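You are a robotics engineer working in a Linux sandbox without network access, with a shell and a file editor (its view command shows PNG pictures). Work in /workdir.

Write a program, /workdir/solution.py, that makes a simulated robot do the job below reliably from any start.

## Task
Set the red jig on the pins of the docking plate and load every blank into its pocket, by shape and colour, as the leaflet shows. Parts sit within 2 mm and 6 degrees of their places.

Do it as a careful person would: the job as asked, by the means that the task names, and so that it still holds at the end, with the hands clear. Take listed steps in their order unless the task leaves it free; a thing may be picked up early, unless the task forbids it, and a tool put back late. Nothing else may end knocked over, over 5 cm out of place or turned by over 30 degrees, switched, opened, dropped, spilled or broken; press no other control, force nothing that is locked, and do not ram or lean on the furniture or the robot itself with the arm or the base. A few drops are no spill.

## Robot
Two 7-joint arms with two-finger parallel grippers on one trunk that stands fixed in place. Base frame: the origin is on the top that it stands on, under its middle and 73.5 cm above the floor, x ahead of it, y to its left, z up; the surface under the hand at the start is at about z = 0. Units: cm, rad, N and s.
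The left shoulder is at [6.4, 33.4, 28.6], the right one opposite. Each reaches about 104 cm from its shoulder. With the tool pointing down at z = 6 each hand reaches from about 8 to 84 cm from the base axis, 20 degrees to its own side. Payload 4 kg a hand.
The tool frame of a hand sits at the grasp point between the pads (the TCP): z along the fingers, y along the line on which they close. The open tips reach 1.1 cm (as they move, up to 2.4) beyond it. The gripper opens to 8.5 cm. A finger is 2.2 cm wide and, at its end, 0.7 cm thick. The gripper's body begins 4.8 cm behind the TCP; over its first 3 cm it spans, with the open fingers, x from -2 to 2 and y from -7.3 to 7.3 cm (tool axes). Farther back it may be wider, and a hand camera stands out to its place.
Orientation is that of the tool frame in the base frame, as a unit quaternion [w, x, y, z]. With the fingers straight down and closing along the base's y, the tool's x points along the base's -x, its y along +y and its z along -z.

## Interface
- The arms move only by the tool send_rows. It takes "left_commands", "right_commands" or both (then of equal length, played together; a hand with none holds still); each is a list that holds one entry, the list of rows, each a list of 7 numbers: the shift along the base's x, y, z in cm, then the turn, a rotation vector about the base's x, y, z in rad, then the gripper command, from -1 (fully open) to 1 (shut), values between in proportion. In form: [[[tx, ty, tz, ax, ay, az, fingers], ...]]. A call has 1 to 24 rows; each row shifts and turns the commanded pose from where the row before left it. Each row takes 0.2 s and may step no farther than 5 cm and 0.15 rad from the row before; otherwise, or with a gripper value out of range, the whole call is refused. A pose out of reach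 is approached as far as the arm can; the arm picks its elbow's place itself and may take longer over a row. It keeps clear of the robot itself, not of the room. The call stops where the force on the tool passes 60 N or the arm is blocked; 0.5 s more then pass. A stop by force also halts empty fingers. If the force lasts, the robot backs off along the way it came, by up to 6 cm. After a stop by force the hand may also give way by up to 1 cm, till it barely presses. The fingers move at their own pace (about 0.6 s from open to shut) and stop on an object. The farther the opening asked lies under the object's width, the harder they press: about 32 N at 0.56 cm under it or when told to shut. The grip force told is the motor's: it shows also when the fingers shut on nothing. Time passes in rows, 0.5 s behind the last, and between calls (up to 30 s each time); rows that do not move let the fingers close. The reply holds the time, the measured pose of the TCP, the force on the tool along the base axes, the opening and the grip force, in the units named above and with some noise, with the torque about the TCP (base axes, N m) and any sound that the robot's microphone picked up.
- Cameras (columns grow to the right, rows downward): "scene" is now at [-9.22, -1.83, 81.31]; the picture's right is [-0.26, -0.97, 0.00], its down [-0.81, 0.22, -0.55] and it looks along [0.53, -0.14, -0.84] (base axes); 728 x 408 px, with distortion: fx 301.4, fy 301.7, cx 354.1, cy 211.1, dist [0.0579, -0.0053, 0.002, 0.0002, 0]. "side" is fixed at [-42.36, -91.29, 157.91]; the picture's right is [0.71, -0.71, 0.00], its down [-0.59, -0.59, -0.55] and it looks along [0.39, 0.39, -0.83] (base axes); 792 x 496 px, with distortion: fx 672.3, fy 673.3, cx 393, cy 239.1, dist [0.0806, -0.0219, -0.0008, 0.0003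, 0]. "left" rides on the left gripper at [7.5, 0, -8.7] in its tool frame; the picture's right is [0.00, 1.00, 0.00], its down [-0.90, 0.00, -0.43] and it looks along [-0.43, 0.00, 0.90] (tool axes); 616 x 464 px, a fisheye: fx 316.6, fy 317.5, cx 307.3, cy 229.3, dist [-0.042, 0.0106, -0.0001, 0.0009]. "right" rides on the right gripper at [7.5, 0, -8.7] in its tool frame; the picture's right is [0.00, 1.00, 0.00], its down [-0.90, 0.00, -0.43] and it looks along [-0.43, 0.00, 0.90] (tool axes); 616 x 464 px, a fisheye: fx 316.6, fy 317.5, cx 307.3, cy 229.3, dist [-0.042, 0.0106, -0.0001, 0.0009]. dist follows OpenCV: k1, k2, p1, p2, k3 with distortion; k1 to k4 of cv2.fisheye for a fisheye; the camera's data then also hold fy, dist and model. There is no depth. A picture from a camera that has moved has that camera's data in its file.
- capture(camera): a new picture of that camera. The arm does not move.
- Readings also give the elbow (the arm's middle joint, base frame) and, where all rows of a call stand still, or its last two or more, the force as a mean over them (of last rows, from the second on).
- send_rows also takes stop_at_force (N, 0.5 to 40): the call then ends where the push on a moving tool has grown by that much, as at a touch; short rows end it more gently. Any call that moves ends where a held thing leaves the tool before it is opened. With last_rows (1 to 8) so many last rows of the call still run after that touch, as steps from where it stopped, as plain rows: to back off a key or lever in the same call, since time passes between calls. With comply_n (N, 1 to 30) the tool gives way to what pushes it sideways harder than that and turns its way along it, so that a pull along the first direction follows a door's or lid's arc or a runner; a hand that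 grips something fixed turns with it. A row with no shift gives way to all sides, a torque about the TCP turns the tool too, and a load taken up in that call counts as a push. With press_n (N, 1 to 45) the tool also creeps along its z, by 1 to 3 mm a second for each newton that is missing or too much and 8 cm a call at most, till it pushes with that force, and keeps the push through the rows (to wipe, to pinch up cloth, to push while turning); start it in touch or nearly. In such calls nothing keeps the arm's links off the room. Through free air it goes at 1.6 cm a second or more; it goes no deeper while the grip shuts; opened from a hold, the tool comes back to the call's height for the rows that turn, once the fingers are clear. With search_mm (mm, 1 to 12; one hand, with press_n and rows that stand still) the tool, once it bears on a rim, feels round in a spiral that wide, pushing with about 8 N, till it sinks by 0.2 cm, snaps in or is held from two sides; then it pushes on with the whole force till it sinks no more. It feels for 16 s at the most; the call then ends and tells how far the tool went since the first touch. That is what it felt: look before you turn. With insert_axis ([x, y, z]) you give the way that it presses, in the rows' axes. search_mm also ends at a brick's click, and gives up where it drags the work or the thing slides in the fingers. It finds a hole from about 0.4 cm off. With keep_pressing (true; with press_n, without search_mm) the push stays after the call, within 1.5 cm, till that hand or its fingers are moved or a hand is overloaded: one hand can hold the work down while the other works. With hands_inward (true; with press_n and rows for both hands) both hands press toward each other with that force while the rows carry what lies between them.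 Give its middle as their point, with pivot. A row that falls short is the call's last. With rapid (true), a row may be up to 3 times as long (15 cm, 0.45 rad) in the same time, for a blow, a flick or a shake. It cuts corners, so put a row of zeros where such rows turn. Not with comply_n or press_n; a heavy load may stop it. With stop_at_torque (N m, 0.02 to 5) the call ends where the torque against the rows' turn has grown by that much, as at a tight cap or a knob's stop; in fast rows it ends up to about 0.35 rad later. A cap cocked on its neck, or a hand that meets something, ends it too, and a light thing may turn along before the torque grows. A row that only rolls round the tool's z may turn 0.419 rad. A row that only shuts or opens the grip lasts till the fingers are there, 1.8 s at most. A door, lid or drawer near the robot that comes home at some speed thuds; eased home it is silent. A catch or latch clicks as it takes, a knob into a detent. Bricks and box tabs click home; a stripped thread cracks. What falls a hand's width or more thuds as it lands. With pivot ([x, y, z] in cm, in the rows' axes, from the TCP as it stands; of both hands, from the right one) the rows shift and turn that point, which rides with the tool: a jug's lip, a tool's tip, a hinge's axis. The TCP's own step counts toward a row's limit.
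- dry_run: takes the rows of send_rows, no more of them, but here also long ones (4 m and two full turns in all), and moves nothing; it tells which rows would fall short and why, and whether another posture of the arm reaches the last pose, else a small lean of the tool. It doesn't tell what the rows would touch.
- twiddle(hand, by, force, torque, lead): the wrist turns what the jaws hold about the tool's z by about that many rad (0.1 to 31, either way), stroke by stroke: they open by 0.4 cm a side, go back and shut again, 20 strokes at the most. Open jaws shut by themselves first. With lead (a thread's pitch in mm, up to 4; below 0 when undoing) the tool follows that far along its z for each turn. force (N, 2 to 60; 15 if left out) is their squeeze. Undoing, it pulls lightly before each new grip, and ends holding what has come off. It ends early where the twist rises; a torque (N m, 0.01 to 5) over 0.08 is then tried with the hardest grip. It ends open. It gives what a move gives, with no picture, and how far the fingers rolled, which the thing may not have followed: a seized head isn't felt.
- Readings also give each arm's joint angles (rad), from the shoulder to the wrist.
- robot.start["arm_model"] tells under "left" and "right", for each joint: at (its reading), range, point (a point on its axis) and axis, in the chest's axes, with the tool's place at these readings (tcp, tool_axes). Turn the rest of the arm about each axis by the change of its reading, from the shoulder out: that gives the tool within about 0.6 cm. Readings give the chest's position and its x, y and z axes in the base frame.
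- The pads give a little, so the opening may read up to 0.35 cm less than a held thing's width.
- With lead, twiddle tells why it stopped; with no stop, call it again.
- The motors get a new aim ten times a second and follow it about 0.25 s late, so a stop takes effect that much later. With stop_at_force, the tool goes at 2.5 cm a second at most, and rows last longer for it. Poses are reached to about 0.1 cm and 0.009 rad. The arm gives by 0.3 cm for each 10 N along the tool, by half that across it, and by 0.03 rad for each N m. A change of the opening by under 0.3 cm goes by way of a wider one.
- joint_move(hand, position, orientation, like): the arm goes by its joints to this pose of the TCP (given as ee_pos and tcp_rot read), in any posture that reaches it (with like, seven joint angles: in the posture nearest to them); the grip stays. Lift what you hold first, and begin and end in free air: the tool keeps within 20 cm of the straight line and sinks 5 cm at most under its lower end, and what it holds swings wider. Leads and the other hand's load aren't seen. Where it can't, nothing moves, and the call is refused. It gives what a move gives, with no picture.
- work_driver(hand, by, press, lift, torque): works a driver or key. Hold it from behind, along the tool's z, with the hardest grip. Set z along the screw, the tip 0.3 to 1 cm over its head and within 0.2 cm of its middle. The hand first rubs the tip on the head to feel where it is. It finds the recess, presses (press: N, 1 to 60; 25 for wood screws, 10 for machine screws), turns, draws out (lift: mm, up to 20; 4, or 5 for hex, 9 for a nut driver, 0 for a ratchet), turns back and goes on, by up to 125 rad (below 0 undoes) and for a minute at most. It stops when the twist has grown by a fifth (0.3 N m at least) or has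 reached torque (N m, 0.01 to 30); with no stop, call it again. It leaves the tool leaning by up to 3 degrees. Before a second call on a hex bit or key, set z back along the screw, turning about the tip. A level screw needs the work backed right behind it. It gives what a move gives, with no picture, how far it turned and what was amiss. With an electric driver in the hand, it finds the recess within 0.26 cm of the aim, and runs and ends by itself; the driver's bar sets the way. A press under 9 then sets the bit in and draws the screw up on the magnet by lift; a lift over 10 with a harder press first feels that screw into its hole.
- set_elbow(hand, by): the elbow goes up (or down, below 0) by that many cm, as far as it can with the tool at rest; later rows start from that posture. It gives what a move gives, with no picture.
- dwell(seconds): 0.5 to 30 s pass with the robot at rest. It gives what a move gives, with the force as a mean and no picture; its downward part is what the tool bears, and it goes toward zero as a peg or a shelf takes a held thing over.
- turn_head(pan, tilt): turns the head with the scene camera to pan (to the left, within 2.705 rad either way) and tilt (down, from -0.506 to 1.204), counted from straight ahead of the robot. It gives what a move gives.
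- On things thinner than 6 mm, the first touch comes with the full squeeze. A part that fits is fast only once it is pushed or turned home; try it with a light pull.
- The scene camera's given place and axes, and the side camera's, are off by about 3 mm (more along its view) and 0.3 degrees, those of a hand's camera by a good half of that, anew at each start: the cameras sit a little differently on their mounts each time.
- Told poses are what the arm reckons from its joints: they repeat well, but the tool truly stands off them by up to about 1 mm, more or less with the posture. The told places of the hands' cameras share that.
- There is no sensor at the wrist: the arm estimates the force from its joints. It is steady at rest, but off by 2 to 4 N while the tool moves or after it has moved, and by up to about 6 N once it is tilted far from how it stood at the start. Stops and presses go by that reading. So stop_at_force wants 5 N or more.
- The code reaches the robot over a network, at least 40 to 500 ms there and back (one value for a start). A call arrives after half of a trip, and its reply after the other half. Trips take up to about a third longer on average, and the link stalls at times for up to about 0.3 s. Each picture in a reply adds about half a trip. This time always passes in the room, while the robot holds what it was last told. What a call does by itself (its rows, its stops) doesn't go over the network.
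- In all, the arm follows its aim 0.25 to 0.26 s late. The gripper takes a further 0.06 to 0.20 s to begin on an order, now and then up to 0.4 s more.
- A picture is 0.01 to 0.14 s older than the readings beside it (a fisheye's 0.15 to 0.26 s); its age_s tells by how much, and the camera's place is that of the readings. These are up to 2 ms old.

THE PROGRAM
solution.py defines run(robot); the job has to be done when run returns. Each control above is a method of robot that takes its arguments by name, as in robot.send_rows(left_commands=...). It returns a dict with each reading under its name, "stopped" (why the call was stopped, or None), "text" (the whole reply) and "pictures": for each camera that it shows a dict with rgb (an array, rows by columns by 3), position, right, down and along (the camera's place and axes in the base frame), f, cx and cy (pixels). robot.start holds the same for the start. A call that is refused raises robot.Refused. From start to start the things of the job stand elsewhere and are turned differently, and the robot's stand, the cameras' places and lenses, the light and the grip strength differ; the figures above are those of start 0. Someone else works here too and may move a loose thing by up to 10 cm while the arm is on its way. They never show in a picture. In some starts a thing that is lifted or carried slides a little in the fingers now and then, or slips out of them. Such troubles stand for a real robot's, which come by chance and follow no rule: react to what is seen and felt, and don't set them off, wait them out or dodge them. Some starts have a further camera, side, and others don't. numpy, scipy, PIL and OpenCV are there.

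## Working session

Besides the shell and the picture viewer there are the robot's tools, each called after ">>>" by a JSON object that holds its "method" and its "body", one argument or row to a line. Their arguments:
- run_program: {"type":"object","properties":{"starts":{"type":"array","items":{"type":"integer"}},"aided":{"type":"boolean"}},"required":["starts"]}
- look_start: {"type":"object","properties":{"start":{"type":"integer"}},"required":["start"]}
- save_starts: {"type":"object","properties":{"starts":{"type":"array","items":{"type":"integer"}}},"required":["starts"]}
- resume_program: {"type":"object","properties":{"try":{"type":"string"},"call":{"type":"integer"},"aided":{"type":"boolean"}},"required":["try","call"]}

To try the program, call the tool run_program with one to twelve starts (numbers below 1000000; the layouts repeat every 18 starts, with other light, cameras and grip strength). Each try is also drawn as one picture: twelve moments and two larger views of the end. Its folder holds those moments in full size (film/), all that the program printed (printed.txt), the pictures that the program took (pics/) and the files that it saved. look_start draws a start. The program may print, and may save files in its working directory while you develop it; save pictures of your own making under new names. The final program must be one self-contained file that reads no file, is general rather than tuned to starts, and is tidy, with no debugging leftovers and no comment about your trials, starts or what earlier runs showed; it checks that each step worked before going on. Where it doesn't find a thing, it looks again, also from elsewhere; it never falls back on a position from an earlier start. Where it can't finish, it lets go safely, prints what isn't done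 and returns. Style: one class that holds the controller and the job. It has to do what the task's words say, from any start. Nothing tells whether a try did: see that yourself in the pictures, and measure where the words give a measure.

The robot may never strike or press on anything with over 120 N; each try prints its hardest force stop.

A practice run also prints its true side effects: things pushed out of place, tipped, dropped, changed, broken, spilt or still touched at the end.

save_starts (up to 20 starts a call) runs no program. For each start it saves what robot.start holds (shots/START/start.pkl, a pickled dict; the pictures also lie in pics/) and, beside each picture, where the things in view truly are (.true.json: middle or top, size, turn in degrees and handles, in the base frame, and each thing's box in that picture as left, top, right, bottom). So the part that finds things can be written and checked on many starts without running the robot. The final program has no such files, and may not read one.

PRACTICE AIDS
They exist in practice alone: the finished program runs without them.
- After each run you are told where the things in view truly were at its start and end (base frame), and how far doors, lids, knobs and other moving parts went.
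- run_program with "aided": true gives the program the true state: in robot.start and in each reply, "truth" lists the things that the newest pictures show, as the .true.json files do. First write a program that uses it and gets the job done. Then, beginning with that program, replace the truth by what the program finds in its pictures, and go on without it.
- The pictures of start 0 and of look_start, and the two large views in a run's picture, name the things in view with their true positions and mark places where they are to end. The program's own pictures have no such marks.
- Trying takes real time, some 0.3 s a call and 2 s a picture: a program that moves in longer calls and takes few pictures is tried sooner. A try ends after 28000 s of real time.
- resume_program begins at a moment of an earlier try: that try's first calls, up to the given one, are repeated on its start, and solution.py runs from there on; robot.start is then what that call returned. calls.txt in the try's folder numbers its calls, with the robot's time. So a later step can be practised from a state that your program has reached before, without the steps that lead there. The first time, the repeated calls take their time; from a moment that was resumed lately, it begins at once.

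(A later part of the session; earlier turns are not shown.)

>>> {"method": "run_program", "body": {
  "starts": [1,2,3,9,12,17],
  "aided": true
}}

```text
start 1: the program ran to its end; ended at 1426 s after 861 calls; force stops 0; side effects: none; picture: runs/010_start1/film.png
truly, at the start (base frame, cm): red jig middle [30.9, 37.0, 1.7], turned 41.0 degrees; white name blank middle [53.2, -31.1, 0.7], turned -4.0 degrees; white name blank middle [19.9, 5.4, 0.7], turned -179.0 degrees; white name blank middle [46.5, -18.2, 0.7], turned 37.0 degrees; white name blank middle [40.6, -29.4, 0.7], turned -105.0 degrees; blue hexagon blank middle [44.1, -9.7, 0.7], turned 114.0 degrees; yellow hexagon blank middle [38.9, -36.5, 0.7], turned -48.0 degrees; yellow hexagon blank middle [16.6, -11.6, 0.7], turned 129.0 degrees; blue hexagon blank middle [46.2, -28.5, 0.7], turned -52.0 degrees; gold round blank middle [31.3, -21.8, 0.7], turned -85.0 degrees; black round blank middle [25.2, -20.9, 0.7], turned -128.0 degrees; gold round blank middle [22.2, -11.3, 0.7], turned 77.0 degrees; black round blank middle [33.2, -27.3, 0.7], turned -136.0 degrees; beech shield blank middle [40.7, -21.3, 0.7], turned -74.0 degrees; beech shield blank middle [26.5, -35.3, 0.7], turned -2.0 degrees; beech shield blank middle [30.8, -15.1, 0.7], turned 58.0 degrees
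truly, at the end (base frame, cm): red jig middle [36.0, 6.0, 2.5], turned -90.0 degrees; white name blank middle [44.2, 8.9, 1.9], turned -90.0 degrees; white name blank middle [44.2, 3.1, 1.9], turned 89.0 degrees; white name blank middle [44.3, -7.9, 2.3], turned 61.0 degrees; white name blank middle [44.3, 14.7, 1.9], turned -90.0 degrees; blue hexagon blank middle [44.2, -9.7, 0.7], turned 115.0 degrees; yellow hexagon blank middle [39.6, 8.9, 1.9], turned -91.0 degrees; yellow hexagon blank middle [39.6, 3.1, 1.9], turned -150.0 degrees; blue hexagon blank middle [39.6, 14.7, 1.9], turned -30.0 degrees; gold round blank middle [32.5, 14.7, 1.9], turned -54.0 degrees; black round blank middle [32.4, -2.7, 1.9], turned -158.0 degrees; gold round blank middle [32.4, 3.1, 1.9], turned 78.0 degrees; black round blank middle [32.4, 8.9, 1.9], turned -105.0 degrees; beech shield blank middle [27.9, 14.8, 1.9], turned 90.0 degrees; beech shield blank middle [27.8, 3.0, 1.9], turned -90.0 degrees; beech shield blank middle [27.8, 8.8, 1.9], turned -90.0 degrees
look_round/look_at/travel/raise_elbow set_elbow l 0 [35.781  6.155 14.7    0.592 -0.002  0.001] w 8.48 F [-0.6, -1.2, -1.3] q [ 0.3  0.4 -0.6  1.9  0.3  0.9  1.5]  
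  [854] t1415/1803 travel/follow/move/send  l 17 [35.934  6.018 14.87   2.392 -0.001  0.002] w 8.48 F [0.3, -1.2, -0.9] q [ 0.6  0.4 -0.1  1.9  0.1  0.9 -0. ]  
  [855] capture left _run_code/inspect/look_round/look_at/capture
  [857] t1419/1807 travel/follow/move/send  l 17 [35.834  5.991 14.8   -2.09  -0.    -0.004] w 8.48 F [-0.2, -2.6, -2.9] q [ 0.9  0.4  0.3  1.9 -0.1  0.9 -1.6]  
  [858] capture left _run_code/inspect/look_round/look_at/capture
SEAT 0 white True 1.00 120 [ 0.08 -0.04 -0.    0.01 -0.01 -0.  ] TRUE-est [ 0.25 -0.01 -0.  ] yaw -0.0 tilt 0
SEAT 1 white True 1.00 126 [ 0.07  0.02 -0.06 -0.    0.01 -0.01] TRUE-est [ 0.14 -0.01 -0.  ] yaw -0.0 tilt 0
SEAT 2 white True 0.99 144 [ 0.04 -0.04 -0.02 -0.   -0.02 -0.02] TRUE-est [ 0.14 -0.01 -0.  ] yaw -1.0 tilt 0
SEAT 4 blue True 0.97 101 [ 0.03  0.   -0.01  0.   -0.03  0.03] TRUE-est [ 0.15 -0.01 -0.  ] yaw -0.0 tilt 0
SEAT 5 yellow True 0.98 110 [ 0.02 -0.04 -0.06 -0.01  0.02 -0.02] TRUE-est [ 0.14 -0.01 -0.  ] yaw -1.0 tilt 0
SEAT 6 yellow True 1.00 104 [ 0.04  0.   -0.04  0.   -0.    0.03] TRUE-est [ 0.14 -0.01 -0.  ] yaw -0.0 tilt 0
SEAT 8 gold True 0.96 91 [ 0.09  0.01 -0.02  0.   -0.02  0.02] TRUE-est [ 0.25 -0.   -0.  ] yaw 6.0 tilt 0
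SEAT 9 black True 0.88 81 [ 0.05 -0.02 -0.01  0.    0.   -0.04] TRUE-est [ 0.14 -0.   -0.  ] yaw -0.0 tilt 0
SEAT 10 gold True 0.90 97 [ 0.04 -0.02 -0.04  0.    0.06  0.02] TRUE-est [ 0.14 -0.   -0.  ] yaw 3.0 tilt 0
SEAT 11 black True 0.92 99 [-0.    0.05 -0.21  0.    0.07 -0.11] TRUE-est [ 0.13 -0.   -0.  ] yaw 7.0 tilt 0
SEAT 12 beech True 0.96 104 [ 0.09 -0.01 -0.07  0.01  0.08 -0.02] TRUE-est [ 0.25  0.02 -0.  ] yaw -0.0 tilt 0
SEAT 13 beech True 1.00 107 [ 0.06  0.01  0.03  0.   -0.02 -0.02] TRUE-est [ 0.14 -0.02 -0.  ] yaw -0.0 tilt 0
SEAT 14 beech True 0.99 114 [ 0.09 -0.03  0.03  0.01 -0.03 -0.01] TRUE-est [ 0.14 -0.02 -0.  ] yaw -0.0 tilt 0
  [860] t1423/1812 travel/follow/move/send  l 16 [46.088 48.084 27.98  -2.093 -0.002  0.001] w 8.48 F [0.2, -1.3, -0.5] q [ 0.1  0.3  0.6  1.5 -0.2  1.3 -0.5]  
  [861] t1426/1814 _run_code/finish/park/unwind joint_move l 0 [46.094 48.102 27.99  -2.093 -0.003 -0.001] w 8.48 F [0.7, -1.4, -0.5] q [-0.4  0.3 -0.   1.5  0.   1.3 -0.7]  
Not done: pocket 4 lacks its white blank; pocket 8 lacks its blue blank.
REAL 1814 s, calls 861, cpu 116, mem 234 MB

start 2: the program ran to its end; ended at 757 s after 409 calls; force stops 0; side effects: none; picture: runs/010_start2/film.png
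truly, at the start (base frame, cm): red jig middle [28.0, 34.8, 1.7], turned -178.0 degrees; white name blank middle [46.3, -40.3, 0.7], turned -100.0 degrees; white name blank middle [21.3, -5.8, 0.7], turned 158.0 degrees; white name blank middle [52.0, -17.8, 0.7], turned -97.0 degrees; white name blank middle [45.9, -29.9, 0.7], turned -115.0 degrees; blue hexagon blank middle [49.4, -9.2, 0.7], turned 137.0 degrees; yellow hexagon blank middle [33.1, -39.5, 0.7], turned 38.0 degrees; yellow hexagon blank middle [18.7, -23.2, 0.7], turned 169.0 degrees; blue hexagon blank middle [63.6, -24.2, 0.7], turned 22.0 degrees; gold round blank middle [28.9, -17.4, 0.7], turned 112.0 degrees; black round blank middle [24.8, -24.0, 0.7], turned -102.0 degrees; gold round blank middle [37.1, -12.7, 0.7], turned 25.0 degrees; black round blank middle [32.6, -25.0, 0.7], turned -55.0 degrees; beech shield blank middle [40.0, -25.7, 0.7], turned -80.0 degrees; beech shield blank middle [15.3, -30.0, 0.7], turned 81.0 degrees; beech shield blank middle [30.7, -11.6, 0.7], turned -39.0 degrees
truly, at the end (base frame, cm): red jig middle [36.0, 6.0, 2.5], turned -90.0 degrees; white name blank middle [44.3, -2.8, 1.9], turned 90.0 degrees; white name blank middle [44.2, 3.1, 1.9], turned 90.0 degrees; white name blank middle [44.2, 14.7, 1.9], turned -90.0 degrees; white name blank middle [44.2, 8.8, 1.9], turned -90.0 degrees; blue hexagon blank middle [39.6, 14.7, 1.9], turned 150.0 degrees; yellow hexagon blank middle [39.6, 8.9, 1.9], turned 151.0 degrees; yellow hexagon blank middle [39.6, 3.1, 1.9], turned -30.0 degrees; blue hexagon blank middle [39.6, -2.7, 1.9], turned 30.0 degrees; gold round blank middle [32.4, 3.1, 1.9], turned 44.0 degrees; black round blank middle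 [32.4, -2.7, 1.9], turned -132.0 degrees; gold round blank middle [32.4, 14.7, 1.9], turned 64.0 degrees; black round blank middle [32.5, 8.9, 1.9], turned -25.0 degrees; beech shield blank middle [27.9, 14.8, 1.9], turned 90.0 degrees; beech shield blank middle [27.8, 2.9, 1.9], turned -90.0 degrees; beech shield blank middle [27.8, 8.8, 1.9], turned -90.0 degrees
 5.883 14.81   2.264  0.004 -0.   ] w 8.51 F [-0.6, -2.6, 0.3] q [ 1.2  0.6  0.5  1.6 -0.3  1.1 -1.5]  
  [401] capture right _run_code/inspect/look_round/look_at/capture
  [403] t746/1004 travel/follow/move/send  r 17 [35.878  5.914 14.83  -2.214 -0.002  0.001] w 8.51 F [0.6, -1.0, 1.6] q [ 0.9  0.6  0.   1.6 -0.   1.   0. ]  
  [404] capture right _run_code/inspect/look_round/look_at/capture
  [406] t751/1010 travel/follow/move/send  r 17 [35.889  5.898 14.87  -0.417  0.001 -0.004] w 8.51 F [-0.1, -1.2, -0.5] q [ 0.7  0.6 -0.4  1.6  0.3  1.1  1.6]  
  [407] capture right _run_code/inspect/look_round/look_at/capture
SEAT 0 white True 0.99 137 [-0.02  0.02 -0.06 -0.01  0.   -0.02] TRUE-est [ 0.1   0.16 -0.  ] yaw 0.2 tilt 0
SEAT 1 white True 0.99 152 [-0.01 -0.05 -0.08 -0.    0.03 -0.02] TRUE-est [ 0.11  0.06 -0.  ] yaw 0.2 tilt 0
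SEAT 2 white True 0.99 137 [ 0.04  0.   -0.08  0.01 -0.03 -0.02] TRUE-est [ 0.13  0.16 -0.  ] yaw 0.2 tilt 0
SEAT 3 white True 0.99 129 [ 0.07 -0.07  0.01  0.01  0.01 -0.01] TRUE-est [ 0.25  0.06 -0.  ] yaw 0.2 tilt 0
SEAT 4 blue True 0.97 109 [-0.02  0.02 -0.05  0.   -0.   -0.01] TRUE-est [ 0.1   0.15 -0.  ] yaw 0.2 tilt 0
SEAT 5 yellow True 0.99 111 [ 0.04  0.01 -0.08  0.01  0.   -0.05] TRUE-est [ 0.11  0.15 -0.  ] yaw 1.2 tilt 0
SEAT 6 yellow True 0.99 111 [ 0.01 -0.03 -0.1   0.    0.03  0.05] TRUE-est [ 0.13  0.15 -0.  ] yaw 0.2 tilt 0
SEAT 7 blue True 0.86 96 [-0.02 -0.02 -0.08 -0.01 -0.01 -0.02] TRUE-est [ 0.15  0.15 -0.  ] yaw 0.2 tilt 180
SEAT 8 gold True 1.00 96 [ 0.03  0.01 -0.11  0.   -0.01  0.03] TRUE-est [ 0.1   0.13 -0.  ] yaw 4.2 tilt 0
SEAT 9 black True 0.91 98 [ 0.02 -0.04 -0.2   0.    0.07  0.01] TRUE-est [ 0.21  0.13 -0.  ] yaw 5.2 tilt 0
SEAT 10 gold True 1.00 96 [ 0.   -0.07 -0.05  0.    0.02  0.01] TRUE-est [ 0.13  0.13 -0.  ] yaw -0.8 tilt 0
SEAT 11 black True 0.92 83 [ 0.01 -0.01 -0.2   0.    0.04 -0.03] TRUE-est [ 0.14  0.13 -0.  ] yaw 3.2 tilt 0
SEAT 12 beech True 1.00 108 [ 0.07  0.02 -0.04 -0.    0.02  0.01] TRUE-est [ 0.2   0.13 -0.  ] yaw 0.2 tilt 0
SEAT 13 beech True 0.99 122 [-0.01 -0.04 -0.02  0.   -0.01 -0.01] TRUE-est [ 0.11  0.09 -0.  ] yaw 0.2 tilt 0
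SEAT 14 beech True 1.00 102 [ 0.03 -0.12 -0.01  0.    0.01 -0.01] TRUE-est [ 0.13 -0.01 -0.  ] yaw 0.2 tilt 0
  [409] t756/1017 travel/follow/move/send  r 19 [ 45.965 -47.902  28.03   -1.198   0.003   0.002] w 8.51 F [-0.6, -0.8, 0.3] q [-0.4  0.3 -0.1  1.5  0.   1.3  2.3]  
The jig is docked and loaded.
REAL 1017 s, calls 409, cpu 31, mem 194 MB

start 3: the program ran to its end; ended at 655 s after 351 calls; force stops 0; side effects: none; picture: runs/010_start3/film.png
truly, at the start (base frame, cm): red jig middle [36.0, 35.1, 1.7], turned 76.0 degrees; white name blank middle [45.2, -38.8, 0.7], turned 61.0 degrees; white name blank middle [13.2, 1.3, 0.7], turned 47.0 degrees; white name blank middle [51.8, -21.2, 0.7], turned 154.0 degrees; white name blank middle [31.6, -31.6, 0.7], turned -128.0 degrees; blue hexagon blank middle [44.7, -13.6, 0.7], turned 148.0 degrees; yellow hexagon blank middle [34.0, -39.6, 0.7], turned -14.0 degrees; yellow hexagon blank middle [19.9, -16.7, 0.7], turned -124.0 degrees; blue hexagon blank middle [45.5, -22.1, 0.7], turned 47.0 degrees; gold round blank middle [28.1, -19.1, 0.7], turned 92.0 degrees; black round blank middle [25.9, -26.2, 0.7], turned -130.0 degrees; gold round blank middle [21.0, -2.9, 0.7], turned -162.0 degrees; black round blank middle [25.9, -33.4, 0.7], turned -28.0 degrees; beech shield blank middle [33.3, -25.7, 0.7], turned -137.0 degrees; beech shield blank middle [15.3, -33.8, 0.7], turned -61.0 degrees; beech shield blank middle [30.3, -11.8, 0.7], turned -41.0 degrees
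truly, at the end (base frame, cm): red jig middle [36.0, 6.0, 2.5], turned -90.0 degrees; white name blank middle [44.2, 3.0, 1.9], turned 90.0 degrees; white name blank middle [44.2, 8.8, 1.9], turned -90.0 degrees; white name blank middle [44.2, 14.6, 1.9], turned -90.0 degrees; white name blank middle [44.3, -2.8, 1.9], turned 90.0 degrees; blue hexagon blank middle [39.6, 14.6, 1.9], turned 150.0 degrees; yellow hexagon blank middle [39.6, 8.8, 1.9], turned 90.0 degrees; yellow hexagon blank middle [39.7, 3.0, 1.9], turned -30.0 degrees; blue hexagon blank middle [39.6, -2.8, 1.9], turned -29.0 degrees; gold round blank middle [32.5, 3.1, 1.9], turned 122.0 degrees; black round blank middle [32.4, 8.8, 1.9], turned -99.0 degrees; gold round blank middle [32.4, 14.6, 1.9], turned -160.0 degrees; black round blank middle [32.4, -2.8, 1.9], turned 63.0 degrees; beech shield blank middle [27.9, 8.7, 1.9], turned -90.0 degrees; beech shield blank middle [27.8, 3.0, 1.9], turned -90.0 degrees; beech shield blank middle [27.8, 14.7, 1.9], turned 90.0 degrees
 
  [344] t643/930 travel/follow/move/send  r 17 [36.053  5.952 14.8   -2.213 -0.004 -0.007] w 8.53 F [-0.6, 0.6, 1.1] q [ 1.1  0.6  0.3  1.6 -0.2  1.1  0.2]  
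  [345] capture right _run_code/inspect/look_round/look_at/capture
  [347] t648/936 travel/follow/move/send  r 17 [36.037  5.872 14.74   2.264  0.     0.004] w 8.53 F [0.3, -1.2, 3.0] q [ 1.4  0.7  0.8  1.6 -0.5  1.1 -1.4]  
  [348] capture right _run_code/inspect/look_round/look_at/capture
SEAT 0 white True 1.00 139 [-0.07 -0.02 -0.06 -0.    0.02 -0.02] TRUE-est [-0.07  0.   -0.  ] yaw -0.1 tilt 0
SEAT 1 white True 0.98 150 [-0.02 -0.02 -0.09 -0.    0.03 -0.02] TRUE-est [-0.08  0.   -0.  ] yaw -0.1 tilt 0
SEAT 2 white True 0.99 137 [-0.02 -0.06 -0.05  0.   -0.02 -0.02] TRUE-est [-0.09  0.   -0.  ] yaw -0.1 tilt 0
SEAT 3 white True 1.00 132 [-0.   -0.02 -0.01  0.01 -0.01 -0.  ] TRUE-est [-0.  0. -0.] yaw -0.1 tilt 0
SEAT 4 blue True 0.88 98 [-0.04 -0.01 -0.04 -0.    0.   -0.04] TRUE-est [-0.07  0.01 -0.  ] yaw -0.1 tilt 0
SEAT 5 yellow True 1.00 112 [-0.03 -0.01 -0.04 -0.    0.01 -0.08] TRUE-est [-0.08  0.01 -0.  ] yaw -0.1 tilt 0
SEAT 6 yellow True 0.99 111 [ 0.02 -0.03 -0.03 -0.01  0.01  0.04] TRUE-est [ 0.01  0.01 -0.  ] yaw -0.1 tilt 0
SEAT 7 blue True 0.87 97 [-0.02 -0.04 -0.05  0.   -0.01 -0.  ] TRUE-est [-0.1   0.01 -0.  ] yaw 0.9 tilt 180
SEAT 8 gold True 1.00 98 [-0.01 -0.05 -0.12  0.   -0.03  0.05] TRUE-est [-0.07  0.02 -0.  ] yaw 4.9 tilt 0
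SEAT 9 black True 0.88 95 [-0.06 -0.04 -0.26  0.    0.07  0.07] TRUE-est [-0.08  0.02 -0.  ] yaw 5.9 tilt 0
SEAT 10 gold True 0.96 90 [ 0.02 -0.   -0.07  0.    0.02 -0.  ] TRUE-est [ 0.01  0.12 -0.  ] yaw 1.9 tilt 0
SEAT 11 black True 0.88 79 [-0.06  0.02 -0.12  0.    0.06 -0.04] TRUE-est [-0.1   0.02 -0.  ] yaw 2.9 tilt 0
SEAT 12 beech True 1.00 102 [-0.04  0.02 -0.02 -0.01  0.02  0.  ] TRUE-est [-0.07  0.05 -0.  ] yaw -0.1 tilt 0
SEAT 13 beech True 1.00 123 [ 0.01 -0.03 -0.03 -0.   -0.01 -0.01] TRUE-est [ 0.02  0.01 -0.  ] yaw -0.1 tilt 0
SEAT 14 beech True 1.00 102 [ 0.01 -0.03 -0.02  0.   -0.    0.  ] TRUE-est [-0.09  0.11 -0.  ] yaw -0.1 tilt 0
  [349] t650/939 finish/park/travel/raise_elbow set_elbow r 0 [36.067  5.872 14.78   2.266  0.     0.004] w 8.53 F [-0.7, -0.8, 0.5] q [ 1.1  0.6  0.2  1.6 -0.1  1.  -1.7]  
  [351] t655/943 travel/follow/move/send  r 19 [ 45.934 -47.982  27.96    2.259  -0.001   0.002] w 8.53 F [0.2, -0.1, 1.0] q [ 0.   0.3  0.5  1.5 -0.2  1.3 -0.4]  
The jig is docked and loaded.
REAL 943 s, calls 351, cpu 26, mem 183 MB

start 9: the program ran to its end; ended at 1522 s after 849 calls; force stops 0; side effects: none; picture: runs/010_start9/film.png
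truly, at the start (base frame, cm): red jig middle [24.0, 8.8, 1.7], turned -62.0 degrees; white name blank middle [31.3, -71.8, 0.7], turned -97.0 degrees; white name blank middle [0.6, -40.7, 0.7], turned -59.0 degrees; white name blank middle [39.2, -46.6, 0.7], turned -87.0 degrees; white name blank middle [29.1, -62.2, 0.7], turned -142.0 degrees; blue hexagon blank middle [33.5, -43.6, 0.7], turned -82.0 degrees; yellow hexagon blank middle [3.1, -66.2, 0.7], turned -86.0 degrees; yellow hexagon blank middle [6.4, -53.0, 0.7], turned -37.0 degrees; blue hexagon blank middle [37.0, -60.0, 0.7], turned 132.0 degrees; gold round blank middle [19.5, -55.2, 0.7], turned 160.0 degrees; black round blank middle [13.5, -63.9, 0.7], turned -24.0 degrees; gold round blank middle [12.1, -27.6, 0.7], turned 0.0 degrees; black round blank middle [13.4, -58.4, 0.7], turned -125.0 degrees; beech shield blank middle [16.0, -42.2, 0.7], turned -138.0 degrees; beech shield blank middle [22.5, -71.6, 0.7], turned 83.0 degrees; beech shield blank middle [40.1, -41.4, 0.7], turned 9.0 degrees
truly, at the end (base frame, cm): red jig middle [26.0, -24.0, 2.5], turned -90.0 degrees; white name blank middle [34.2, -32.7, 1.9], turned 90.0 degrees; white name blank middle [34.3, -26.9, 1.9], turned 90.0 degrees; white name blank middle [34.2, -15.3, 1.9], turned -90.0 degrees; white name blank middle [34.3, -21.1, 1.9], turned -90.0 degrees; blue hexagon blank middle [29.6, -32.7, 1.9], turned -30.0 degrees; yellow hexagon blank middle [3.1, -66.2, 0.7], turned -86.0 degrees; yellow hexagon blank middle [29.7, -26.9, 1.9], turned 30.0 degrees; blue hexagon blank middle [29.7, -15.3, 1.9], turned -150.0 degrees; gold round blank middle [22.4, -15.3, 1.9], turned -112.0 degrees; black round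 blank middle [22.5, -21.1, 1.9], turned 64.0 degrees; gold round blank middle [22.4, -26.9, 1.9], turned 0.0 degrees; black round blank middle [22.5, -32.7, 1.9], turned -35.0 degrees; beech shield blank middle [17.8, -21.2, 1.9], turned -90.0 degrees; beech shield blank middle [17.8, -15.2, 1.9], turned 90.0 degrees; beech shield blank middle [24.1, -34.0, 3.1], turned 161.0 degrees
.83    0.1     0.006  -0.002] w 8.51 F [-0.6, 1.3, 0.5] q [ 1.   0.9 -0.5  1.1  0.4  1.3  1.6]  
  [840] capture left _run_code/inspect/look_round/look_at/capture
  [842] t1509/1957 travel/follow/move/send  l 17 [ 26.213 -23.888  14.88    1.902  -0.006   0.001] w 8.51 F [-0.6, 0.3, 1.0] q [ 1.2  0.8 -0.1  1.1  0.1  1.3 -0. ]  
  [843] capture left _run_code/inspect/look_round/look_at/capture
  [845] t1513/1964 travel/follow/move/send  l 17 [ 26.107 -23.836  14.78   -2.585   0.001  -0.002] w 8.51 F [-1.5, 0.8, 0.7] q [ 1.4  0.8  0.3  1.1 -0.3  1.3 -1.6]  
  [846] capture left _run_code/inspect/look_round/look_at/capture
SEAT 0 white True 1.00 109 [-0.08 -0.14 -0.03  0.   -0.01  0.03] TRUE-est [-0.1  -0.07 -0.  ] yaw 0.0 tilt 0
SEAT 1 white True 1.00 134 [-0.05 -0.16  0.01  0.01 -0.03  0.02] TRUE-est [ 0.   -0.07 -0.  ] yaw 0.0 tilt 0
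SEAT 2 white True 1.00 132 [-0.07 -0.14  0.01 -0.    0.03 -0.  ] TRUE-est [ 0.   -0.07 -0.  ] yaw 0.0 tilt 0
SEAT 3 white True 0.99 100 [-0.13 -0.04  0.01 -0.    0.02  0.04] TRUE-est [-0.1  -0.07 -0.  ] yaw 0.0 tilt 0
SEAT 4 blue True 0.96 107 [ 0.01 -0.13 -0.    0.   -0.01  0.04] TRUE-est [ 0.   -0.07 -0.  ] yaw 0.0 tilt 0
SEAT 6 yellow True 1.00 112 [-0.07 -0.05 -0.01  0.    0.01  0.01] TRUE-est [ 0.   -0.07 -0.  ] yaw 0.0 tilt 0
SEAT 7 blue True 0.91 102 [-0.14 -0.07 -0.03  0.   -0.01 -0.  ] TRUE-est [-0.1  -0.07 -0.  ] yaw 0.0 tilt 0
SEAT 8 gold True 0.98 88 [-0.07 -0.07 -0.06  0.    0.02  0.04] TRUE-est [-0.1  -0.07 -0.  ] yaw -7.0 tilt 0
SEAT 9 black True 0.90 86 [-0.07  0.01 -0.01  0.    0.08 -0.05] TRUE-est [ 0.   -0.07 -0.  ] yaw 4.0 tilt 0
SEAT 10 gold True 0.95 104 [-0.1  -0.03 -0.07  0.   -0.03 -0.03] TRUE-est [-0.1  -0.07 -0.  ] yaw 0.0 tilt 0
SEAT 11 black True 0.79 73 [-0.01  0.04  0.04  0.    0.03 -0.02] TRUE-est [ 0.   -0.07 -0.  ] yaw -5.0 tilt 0
SEAT 12 beech True 1.00 108 [-0.07 -0.02  0.01 -0.01 -0.02 -0.01] TRUE-est [-0.1  -0.05 -0.  ] yaw 0.0 tilt 0
SEAT 13 beech True 1.00 123 [-0.07 -0.08  0.05  0.    0.01  0.  ] TRUE-est [-0.1  -0.09 -0.  ] yaw 0.0 tilt 0
  [848] t1519/1971 travel/follow/move/send  l 23 [46.045 48.061 28.1   -2.58   0.001  0.002] w 8.51 F [-0.5, -0.4, -0.5] q [ 0.2  0.3  0.8  1.5 -0.2  1.4  0. ]  
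  [849] t1522/1973 _run_code/finish/park/unwind joint_move l 0 [46.043 48.058 28.1   -2.58  -0.004 -0.001] w 8.51 F [-1.4, 0.3, 0.1] q [-0.3  0.3  0.   1.5 -0.   1.3 -0.2]  
Not done: pocket 6 lacks its yellow blank; pocket 15 lacks its beech blank.
REAL 1973 s, calls 849, cpu 150, mem 233 MB

start 12: the program ran to its end; ended at 647 s after 385 calls; force stops 0; side effects: none; picture: runs/010_start12/film.png
truly, at the start (base frame, cm): red jig middle [27.9, 43.6, 1.7], turned 75.0 degrees; white name blank middle [28.0, -23.5, 0.7], turned -24.0 degrees; white name blank middle [24.0, -10.3, 0.7], turned -111.0 degrees; white name blank middle [51.3, -13.0, 0.7], turned -18.0 degrees; white name blank middle [36.2, -28.8, 0.7], turned -87.0 degrees; blue hexagon blank middle [43.8, -11.9, 0.7], turned -93.0 degrees; yellow hexagon blank middle [23.8, -37.3, 0.7], turned 8.0 degrees; yellow hexagon blank middle [6.8, -13.5, 0.7], turned -152.0 degrees; blue hexagon blank middle [38.8, -17.3, 0.7], turned -124.0 degrees; gold round blank middle [27.7, -15.9, 0.7], turned -102.0 degrees; black round blank middle [8.4, -22.1, 0.7], turned -85.0 degrees; gold round blank middle [14.9, -3.4, 0.7], turned -87.0 degrees; black round blank middle [18.9, -22.1, 0.7], turned -99.0 degrees; beech shield blank middle [30.0, -9.2, 0.7], turned -11.0 degrees; beech shield blank middle [2.5, -23.4, 0.7], turned 111.0 degrees; beech shield blank middle [40.0, -5.0, 0.7], turned -5.0 degrees
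truly, at the end (base frame, cm): red jig middle [31.0, 11.0, 2.5], turned -90.0 degrees; white name blank middle [39.2, 2.3, 1.9], turned 90.0 degrees; white name blank middle [39.2, 8.1, 1.9], turned 90.0 degrees; white name blank middle [39.3, 13.9, 1.9], turned -90.0 degrees; white name blank middle [39.2, 19.7, 1.9], turned -90.0 degrees; blue hexagon blank middle [34.7, 19.7, 1.9], turned -29.0 degrees; yellow hexagon blank middle [34.6, 13.9, 1.9], turned -150.0 degrees; yellow hexagon blank middle [34.6, 8.1, 1.9], turned -90.0 degrees; blue hexagon blank middle [34.7, 2.3, 1.9], turned -90.0 degrees; gold round blank middle [27.3, -3.8, 1.2], turned -77.0 degrees; black round blank middle [27.4, 2.3, 1.9], turned -84.0 degrees; gold round blank middle [27.4, 19.7, 1.9], turned -87.0 degrees; black round blank middle [27.4, 13.9, 1.9], turned -124.0 degrees; beech shield blank middle [22.8, 19.8, 1.9], turned 90.0 degrees; beech shield blank middle [22.9, 8.0, 1.9], turned -90.0 degrees; beech shield blank middle [22.9, 13.8, 1.9], turned -89.0 degrees
0.82  11.01  14.79   2.401  0.     0.   ] w 8.53 F [-0.5, -0.8, 0.7] q [ 1.3  0.6  0.4  1.5 -0.3  1.1 -1.6]  
  [377] capture right _run_code/inspect/look_round/look_at/capture
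  [379] t638/927 travel/follow/move/send  r 17 [30.818 11.035 14.74  -2.067  0.002  0.003] w 8.53 F [-0.1, -0.6, 0.8] q [ 1.   0.6 -0.   1.5  0.   1.  -0. ]  
  [380] capture right _run_code/inspect/look_round/look_at/capture
  [382] t642/932 travel/follow/move/send  r 17 [30.851 11.045 14.74  -0.281  0.002  0.   ] w 8.53 F [-0.6, -1.6, 1.0] q [ 0.7  0.6 -0.5  1.5  0.3  1.1  1.5]  
  [383] capture right _run_code/inspect/look_round/look_at/capture
SEAT 0 white True 0.99 138 [-0.01 -0.06 -0.07 -0.01  0.02 -0.04] TRUE-est [ 0.15 -0.01 -0.  ] yaw 0.2 tilt 0
SEAT 1 white True 1.00 134 [ 0.02 -0.08 -0.14 -0.01  0.04 -0.01] TRUE-est [ 0.27 -0.01 -0.  ] yaw 0.2 tilt 0
SEAT 2 white True 1.00 124 [-0.02 -0.1  -0.09  0.    0.01 -0.01] TRUE-est [ 0.18 -0.01 -0.  ] yaw 0.2 tilt 0
SEAT 3 white True 1.00 118 [-0.01 -0.03 -0.07 -0.    0.02  0.  ] TRUE-est [ 0.2  -0.01 -0.  ] yaw 0.2 tilt 0
SEAT 4 blue True 0.98 110 [ 0.06 -0.06 -0.08  0.01 -0.01  0.01] TRUE-est [ 0.25 -0.02 -0.  ] yaw 1.2 tilt 0
SEAT 5 yellow True 0.99 111 [-0.03 -0.02 -0.07 -0.01  0.02 -0.07] TRUE-est [ 0.17 -0.02 -0.  ] yaw 0.2 tilt 0
SEAT 6 yellow True 1.00 112 [-0.   -0.09 -0.1   0.    0.03  0.03] TRUE-est [ 0.18 -0.02 -0.  ] yaw 0.2 tilt 0
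SEAT 7 blue True 0.91 102 [ 0.04 -0.08 -0.11 -0.   -0.01  0.01] TRUE-est [ 0.3  -0.02 -0.  ] yaw 0.2 tilt 0
SEAT 8 gold True 0.98 94 [ 0.01 -0.02 -0.15  0.   -0.03  0.04] TRUE-est [ 0.15 -0.04 -0.  ] yaw 3.2 tilt 0
SEAT 9 black True 0.79 85 [-0.03  0.06 -0.22  0.    0.06 -0.1 ] TRUE-est [ 0.17 -0.04 -0.  ] yaw -3.8 tilt 0
SEAT 10 gold True 0.77 74 [ 0.07 -0.01 -0.27  0.    0.04  0.02] TRUE-est [ 0.18 11.56 -0.  ] yaw 3.2 tilt 0
SEAT 11 black True 0.93 86 [-0.03 -0.   -0.15  0.    0.03 -0.04] TRUE-est [ 0.2  -0.04 -0.  ] yaw 6.2 tilt 0
SEAT 12 beech True 0.99 101 [-0.02 -0.05 -0.04  0.    0.02  0.01] TRUE-est [ 0.15 -0.03 -0.  ] yaw 0.2 tilt 0
SEAT 13 beech True 1.00 123 [ 0.04 -0.1  -0.08  0.02 -0.03 -0.01] TRUE-est [ 0.27 -0.07 -0.  ] yaw 1.2 tilt 0
SEAT 14 beech True 0.99 101 [ 0.07 -0.09  0.    0.    0.02 -0.01] TRUE-est [ 0.28 -0.07 -0.  ] yaw 0.2 tilt 0
  [385] t647/938 travel/follow/move/send  r 20 [ 45.976 -48.009  27.96   -1.062   0.     -0.004] w 8.53 F [-0.6, 0.2, 0.8] q [-0.5  0.3 -0.1  1.5  0.   1.3  2.4]  
The jig is docked and loaded.
REAL 938 s, calls 385, cpu 33, mem 184 MB

start 17: the program ran to its end; ended at 711 s after 361 calls; force stops 0; side effects: none; picture: runs/010_start17/film.png
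truly, at the start (base frame, cm): red jig middle [29.6, 35.3, 1.7], turned 171.0 degrees; white name blank middle [42.0, -39.3, 0.7], turned 176.0 degrees; white name blank middle [13.4, -8.9, 0.7], turned 77.0 degrees; white name blank middle [60.0, -21.9, 0.7], turned -15.0 degrees; white name blank middle [48.2, -23.0, 0.7], turned -175.0 degrees; blue hexagon blank middle [48.5, -17.1, 0.7], turned -78.0 degrees; yellow hexagon blank middle [37.9, -27.6, 0.7], turned -51.0 degrees; yellow hexagon blank middle [15.1, -15.7, 0.7], turned -38.0 degrees; blue hexagon blank middle [53.9, -16.6, 0.7], turned 30.0 degrees; gold round blank middle [31.1, -22.6, 0.7], turned -64.0 degrees; black round blank middle [9.7, -25.2, 0.7], turned 52.0 degrees; gold round blank middle [31.9, -16.6, 0.7], turned 88.0 degrees; black round blank middle [22.6, -32.9, 0.7], turned 101.0 degrees; beech shield blank middle [42.0, -19.2, 0.7], turned -130.0 degrees; beech shield blank middle [26.9, -43.8, 0.7], turned 166.0 degrees; beech shield blank middle [35.9, -11.1, 0.7], turned -112.0 degrees
truly, at the end (base frame, cm): red jig middle [36.0, 6.0, 2.5], turned -90.0 degrees; white name blank middle [44.2, 14.7, 1.9], turned -90.0 degrees; white name blank middle [44.2, 3.1, 1.9], turned 90.0 degrees; white name blank middle [44.2, -2.8, 1.9], turned 90.0 degrees; white name blank middle [44.2, 8.9, 1.9], turned -90.0 degrees; blue hexagon blank middle [39.6, -2.7, 1.9], turned -150.0 degrees; yellow hexagon blank middle [39.6, 8.9, 1.9], turned 30.0 degrees; yellow hexagon blank middle [39.6, 3.1, 1.9], turned 30.0 degrees; blue hexagon blank middle [39.6, 14.7, 1.9], turned 30.0 degrees; gold round blank middle [32.4, 3.1, 1.9], turned -51.0 degrees; black round blank middle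 [32.4, -2.8, 1.9], turned -95.0 degrees; gold round blank middle [32.4, 14.7, 1.9], turned 119.0 degrees; black round blank middle [32.4, 8.8, 1.9], turned 102.0 degrees; beech shield blank middle [27.8, 8.7, 1.9], turned -90.0 degrees; beech shield blank middle [27.7, 14.7, 1.9], turned 90.0 degrees; beech shield blank middle [27.8, 3.0, 1.9], turned -90.0 degrees
ect/look_round/look_at/capture
  [356] t701/1068 travel/follow/move/send  r 17 [36.089  6.23  14.78   2.271  0.003 -0.003] w 8.51 F [0.0, -1.2, -0.2] q [ 1.4  0.7  0.9  1.6 -0.6  1.2 -1.3]  
  [357] capture right _run_code/inspect/look_round/look_at/capture
SEAT 0 white True 0.99 137 [ 0.   -0.03  0.01  0.    0.   -0.02] TRUE-est [ 0.01 -0.2   0.  ] yaw -0.2 tilt 0
SEAT 1 white True 0.99 151 [-0.03 -0.   -0.04  0.01  0.01  0.01] TRUE-est [-0.01 -0.2   0.  ] yaw -0.2 tilt 0
SEAT 2 white True 0.99 137 [-0.04 -0.01 -0.06  0.   -0.    0.  ] TRUE-est [-0.03 -0.2   0.  ] yaw -0.2 tilt 0
SEAT 3 white True 0.99 124 [-0.04 -0.05 -0.04 -0.01  0.02  0.01] TRUE-est [-0.04 -0.3   0.  ] yaw -0.2 tilt 0
SEAT 4 blue True 0.94 105 [-0.03 -0.02  0.07  0.01 -0.03 -0.06] TRUE-est [ 0.01 -0.19  0.  ] yaw -0.2 tilt 0
SEAT 5 yellow True 1.00 107 [ 0.02 -0.02 -0.01 -0.01 -0.   -0.05] TRUE-est [-0.01 -0.19  0.  ] yaw -0.2 tilt 0
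SEAT 6 yellow True 0.97 109 [ 0.04 -0.   -0.01  0.   -0.02  0.  ] TRUE-est [-0.03 -0.19  0.  ] yaw -0.2 tilt 0
SEAT 7 blue True 0.94 98 [-0.06 -0.01 -0.07  0.    0.01 -0.03] TRUE-est [-0.04 -0.19  0.  ] yaw -0.2 tilt 0
SEAT 8 gold True 0.99 97 [ 0.03 -0.09 -0.06  0.   -0.06  0.06] TRUE-est [ 0.01 -0.17  0.  ] yaw -1.2 tilt 0
SEAT 9 black True 0.89 96 [ 0.   -0.05 -0.14  0.    0.02  0.01] TRUE-est [-0.01 -0.27  0.  ] yaw -3.2 tilt 0
SEAT 10 gold True 0.92 88 [ 0.03 -0.04 -0.01  0.    0.05  0.  ] TRUE-est [-0.03 -0.17  0.  ] yaw -6.2 tilt 0
SEAT 11 black True 1.00 88 [-0.02 -0.09 -0.05  0.    0.05  0.03] TRUE-est [-0.04 -0.27  0.  ] yaw -5.2 tilt 0
SEAT 12 beech True 1.00 108 [-0.05 -0.08 -0.    0.    0.07 -0.01] TRUE-est [-0.09 -0.23  0.  ] yaw -0.2 tilt 0
SEAT 13 beech True 0.98 120 [-0.   -0.11 -0.01  0.01 -0.01  0.  ] TRUE-est [-0.01 -0.27  0.  ] yaw -0.2 tilt 0
SEAT 14 beech True 0.99 101 [-0.04 -0.04  0.02  0.    0.03  0.  ] TRUE-est [-0.03 -0.17  0.  ] yaw -0.2 tilt 0
  [358] t703/1071 finish/park/travel/raise_elbow set_elbow r 0 [36.069  6.19  14.79   2.271  0.003 -0.003] w 8.51 F [-0.6, -0.4, -0.2] q [ 1.2  0.6  0.5  1.6 -0.3  1.1 -1.5]  
  [360] t708/1074 travel/follow/move/send  r 19 [ 46.047 -47.938  27.99    2.271   0.      0.004] w 8.51 F [0.9, -1.0, -1.0] q [ 0.2  0.3  0.8  1.5 -0.2  1.3 -0.3]  
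  [361] t711/1076 _run_code/finish/park/unwind joint_move r 0 [ 46.056 -47.898  27.99    2.272   0.001  -0.002] w 8.51 F [0.6, 0.7, -0.2] q [-0.4  0.3 -0.   1.5  0.   1.3 -0.5]  
The jig is docked and loaded.
REAL 1076 s, calls 361, cpu 31, mem 206 MB
```

```bash
cd /workdir && for s in 1 2 3 9 12 17; do echo "=== $s"; grep -E "Trying again|Giving|Stopping|ASTRAY|DROP|seem|left the tool" runs/010_start$s/printed.txt | sed 's/np.float64//; s/array//; s/  */ /g' | cut -c1-190 | head -44; done
```

```text
=== 1
Trying again: the grip on the jig piece missed.
DROP white 6 11
Trying again: the white piece slipped out of the fingers.
ASTRAY [] [35.86 6.01 1.8 4.71 0. 0. ]
Giving this up for now: no white piece that a hand can take was found.
DROP yellow 10 21
Trying again: the yellow piece slipped out of the fingers.
ASTRAY [] [35.86 6.01 1.8 4.71 0. 0. ]
Giving this up for now: no blue piece that a hand can take was found.
DROP beech 9 16
Trying again: the beech piece slipped out of the fingers.
ASTRAY [('beech', ([28.42, 1.57, 3.2 , 1.24, 0. , 0. ]), (0.98), 'TRUE-est [0.18 0.03 0. ] yaw -0.1 tilt 0')] [35.86 6.01 1.8 4.71 0. 0. ]
DROP beech 16 24
Trying again: the beech piece slipped out of the fingers.
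ASTRAY [('beech', ([28.24, 6.46, 3.2 , 5.59, 0. , 0. ]), (0.96), 'TRUE-est [0.16 0.04 0. ] yaw 0.6 tilt 0')] [35.86 6.01 1.8 4.71 0. 0. ]
DROP beech 13 18
Trying again: the beech piece slipped out of the fingers.
ASTRAY [('beech', ([27.45, -5.08, 3.2 , 5.03, 0. , 0. ]), (0.94), 'TRUE-est [ 0.15 -0.02 -0. ] yaw -0.3 tilt 0')] [35.86 6.01 1.8 4.71 0. 0. ]
Giving this up for now: no white piece that a hand can take was found.
Giving this up for now: no blue piece that a hand can take was found.
Giving this up for now: no white piece that a hand can take was found.
Giving this up for now: no blue piece that a hand can take was found.
=== 2
DROP jig 11 23
Trying again: the jig piece slipped out of the fingers.
ASTRAY [] [32.97 17.41 2.98 3.91 0.1 0.07]
DROP jig 7 11
Trying again: the jig piece slipped out of the fingers.
ASTRAY [] [35.33 8.41 2.67 4.48 -0. 0.08]
DROP white 8 19
Trying again: the white piece slipped out of the fingers.
ASTRAY [('white', ([ 44.37, -11.54, 1.4 , 4.43, 0. , 0. ]), (0.94), 'TRUE-est [0.13 0.14 0. ] yaw -0.1 tilt 0')] [35.88 5.86 1.8 4.71 0. 0. ]
DROP blue 15 23
Trying again: the blue piece slipped out of the fingers.
ASTRAY [] [35.88 5.86 1.8 4.71 0. 0. ]
DROP yellow 15 19
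Trying again: the yellow piece slipped out of the fingers.
ASTRAY [('yellow', ([38.21, -1.57, 3.2 , 0.3 , 0. , 0. ]), (0.99), 'TRUE-est [0.09 0.17 0. ] yaw -0.2 tilt 0')] [35.88 5.86 1.8 4.71 0. 0. ]
DROP gold 7 17
Trying again: the gold piece slipped out of the fingers.
ASTRAY [('gold', ([28.14, -1.42, 3.2 , 0. , 0. , 0. ]), (0.95), 'TRUE-est [0.06 0.12 0. ] yaw 5.0 tilt 0')] [35.88 5.86 1.8 4.71 0. 0. ]
DROP beech 19 24
Trying again: the beech piece slipped out of the fingers.
ASTRAY [('beech', ([26.71, 5.24, 3.2 , 0.88, 0. , 0. ]), (0.99), 'TRUE-est [0.09 0.16 0. ] yaw -0.2 tilt 0')] [35.88 5.86 1.8 4.71 0. 0. ]
DROP beech 4 9
Trying again: the beech piece slipped out of the fingers.
ASTRAY [('beech', ([27.56, 10.26, 3.2 , 1.22, 0. , 0. ]), (0.99), 'TRUE-est [0.04 0.14 0. ] yaw 0.2 tilt 0')] [35.88 5.86 1.8 4.71 0. 0. ]
=== 3
DROP jig 10 24
Trying again: the jig piece slipped out of the fingers.
ASTRAY [] [37. 24.45 2.49 0.58 -0.14 -0. ]
DROP white 17 24
Trying again: the white piece slipped out of the fingers.
ASTRAY [('white', ([ 39.26, -17.24, 1.4 , 5.96, 0. , 0. ]), (0.88), 'TRUE-est [-0.06 0.14 0. ] yaw -0.4 tilt 0')] [36.09 5.88 1.8 4.71 0. 0. ]
DROP blue 9 19
Trying again: the blue piece slipped out of the fingers.
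ASTRAY [] [36.09 5.88 1.8 4.71 0. 0. ]
DROP gold 7 11
Trying again: the gold piece slipped out of the fingers.
ASTRAY [('gold', ([30.24, 11.03, 3.2 , 0. , 0. , 0. ]), (0.9), 'TRUE-est [-0.04 0.07 0. ] yaw 4.0 tilt 0')] [36.09 5.88 1.8 4.71 0. 0. ]
DROP beech 14 23
Trying again: the beech piece slipped out of the fingers.
ASTRAY [('beech', ([22.41, 8.87, 1.4 , 0.84, 0. , 0. ]), (0.95), 'TRUE-est [-0.11 0.13 0. ] yaw 0.0 tilt 0')] [36.09 5.88 1.8 4.71 0. 0. ]
=== 9
DROP white 9 18
Trying again: the white piece slipped out of the fingers.
ASTRAY [('white', ([ 31.8 , -40.39, 1.4 , 4.12, 0. , 0. ]), (0.93), 'TRUE-est [-0.1 -0.11 0. ] yaw -0.3 tilt 0')] [ 26.1 -23.93 1.8 4.71 0. 0. ]
 [113] t201/278 grip/follow/move/send r 24 [ 32.013 -38.327 3.851 -2.876 0.002 -0.347] w 0.0 F [-0.4, -0.3, 0.5] q [-0.4 0.6 -0.4 2.1 0.4 0.9 -0.1] stopped in row 15 (right hand): the held t
Trying again: the white piece slipped out of the fingers.
ASTRAY [('white', ([ 26.64, -42.77, 1.4 , 6.09, 0. , 0. ]), (0.9), 'TRUE-est [-0.04 -0.13 0. ] yaw 0.3 tilt 0')] [ 26.1 -23.93 1.8 4.71 0. 0. ]
DROP white 11 17
Trying again: the white piece slipped out of the fingers.
ASTRAY [('white', ([ 31.9 , -31.43, 3.2 , 1.05, 0. , 0. ]), (0.88), 'TRUE-est [-0. -0.07 0. ] yaw -0.2 tilt 0')] [ 26.1 -23.93 1.8 4.71 0. 0. ]
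DROP white 11 24
Trying again: the white piece slipped out of the fingers.
ASTRAY [('white', ([ 33.4 , -58.04, 1.4 , 6.03, 0. , 0. ]), (0.94), 'TRUE-est [-0.1 -0.06 0. ] yaw -0.2 tilt 0')] [ 26.1 -23.93 1.8 4.71 0. 0. ]
Giving this up for now: no yellow piece that a hand can take was found.
 [391] t663/944 _run_code/bring/put/send r 2 [ 17.229 -15.764 2.793 1.564 -0.001 0.167] w 0.0 F [0.2, 0.7, 0.8] q [ 1.6 0.5 0.7 2.5 -0.5 0.4 -2. ] stopped in row 2 (right hand): the held thi
Trying again: the beech piece slipped out of the fingers.
ASTRAY [] [ 26.1 -23.93 1.8 4.71 0. 0. ]
DROP beech 12 24
Trying again: the beech piece slipped out of the fingers.
ASTRAY [('beech', ([ 26.09, -40.53, 1.4 , 1.88, 0. , 0. ]), (0.99), 'TRUE-est [-0.09 -0.07 -0. ] yaw 0.5 tilt 0')] [ 26.1 -23.93 1.8 4.71 0. 0. ]
DROP beech 11 24
Trying again: the beech piece slipped out of the fingers.
ASTRAY [] [ 26.1 -23.93 1.8 4.71 0. 0. ]
The beech blank of pocket 15 doesn't seem to sit right.
ASTRAY [('beech', ([ 17.83, -26.98, 1.71, 4.7 , -0.04, -0.02]), (0.44), 'TRUE-est [-0. 5.79 0.89] yaw 0.5 tilt 0')] [ 26.1 -23.93 1.8 4.71 0. 0. ]
Giving this up for now: no yellow piece that a hand can take was found.
Giving this up for now: no beech piece that a hand can take was found.
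Giving this up for now: no yellow piece that a hand can take was found.
Giving this up for now: no beech piece that a hand can take was found.
=== 12
DROP jig 14 24
Trying again: the jig piece slipped out of the fingers.
ASTRAY [] [29.97 23.28 3.16 6.13 -0.07 -0.11]
DROP jig 6 16
Trying again: the jig piece slipped out of the fingers.
ASTRAY [] [30.17 16.81 2.86 5.59 0.1 0.01]
DROP white 11 17
Trying again: the white piece slipped out of the fingers.
ASTRAY [('white', ([37.36, 3.7 , 3.2 , 5.14, 0. , 0. ]), (0.96), 'TRUE-est [0.24 0.1 0. ] yaw -0.3 tilt 0')] [30.83 11.03 1.8 4.71 0. 0. ]
DROP yellow 13 24
Trying again: the yellow piece slipped out of the fingers.
ASTRAY [('yellow', ([ 33.64, -16.23, 1.4 , 0.49, 0. , 0. ]), (0.93), 'TRUE-est [ 0.16 0.03 -0. ] yaw 0.8 tilt 0')] [30.83 11.03 1.8 4.71 0. 0. ]
DROP black 10 17
Trying again: the black piece slipped out of the fingers.
ASTRAY [('black', ([24.35, 1.37, 3.2 , 0. , 0. , 0. ]), (0.79), 'TRUE-est [0.25 0.03 0. ] yaw -3.0 tilt 0')] [30.83 11.03 1.8 4.71 0. 0. ]
DROP gold 7 13
Trying again: the gold piece slipped out of the fingers.
ASTRAY [] [30.83 11.03 1.8 4.71 0. 0. ]
DROP black 8 15
Trying again: the black piece slipped out of the fingers.
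ASTRAY [('black', ([27.24, 2.24, 1.93, 0. , 0.23, -0.13]), (0.6), 'TRUE-est [ 0.07 11.5 0.65] yaw -4.0 tilt 0')] [30.83 11.03 1.8 4.71 0. 0. ]
DROP black 3 9
Trying again: the black piece slipped out of the fingers.
ASTRAY [('black', ([27.24, 2.24, 1.93, 0. , 0.23, -0.13]), (0.6), 'TRUE-est [-4.63 -8.6 -0.55] yaw 7.0 tilt 0')] [30.83 11.03 1.8 4.71 0. 0. ]
=== 17
Trying again: the grip on the jig piece missed.
DROP jig 12 24
Trying again: the jig piece slipped out of the fingers.
ASTRAY [] [32.15 43.7 0.98 2.92 -0. 0. ]
DROP white 15 19
Trying again: the white piece slipped out of the fingers.
ASTRAY [] [36.02 6.18 1.8 4.72 0. 0. ]
DROP blue 5 10
Trying again: the blue piece slipped out of the fingers.
ASTRAY [('blue', ([39.65, -2.6 , 1.75, 0.52, 0.03, 0. ]), (0.41), 'TRUE-est [ 3.06 -6.62 0.05] yaw 12.1 tilt 18')] [36.02 6.18 1.8 4.72 0. 0. ]
DROP gold 5 13
Trying again: the gold piece slipped out of the fingers.
ASTRAY [('blue', ([39.65, -2.6 , 1.75, 0.52, 0.03, 0. ]), (0.41), 'TRUE-est [ 0.06 -0.02 1.25] yaw 1.1 tilt 16'), ('gold', array([32.4 , 3.19, 1.77, 0. , 0.05, 0.02]), np.float64(0.43), 'TRU
```

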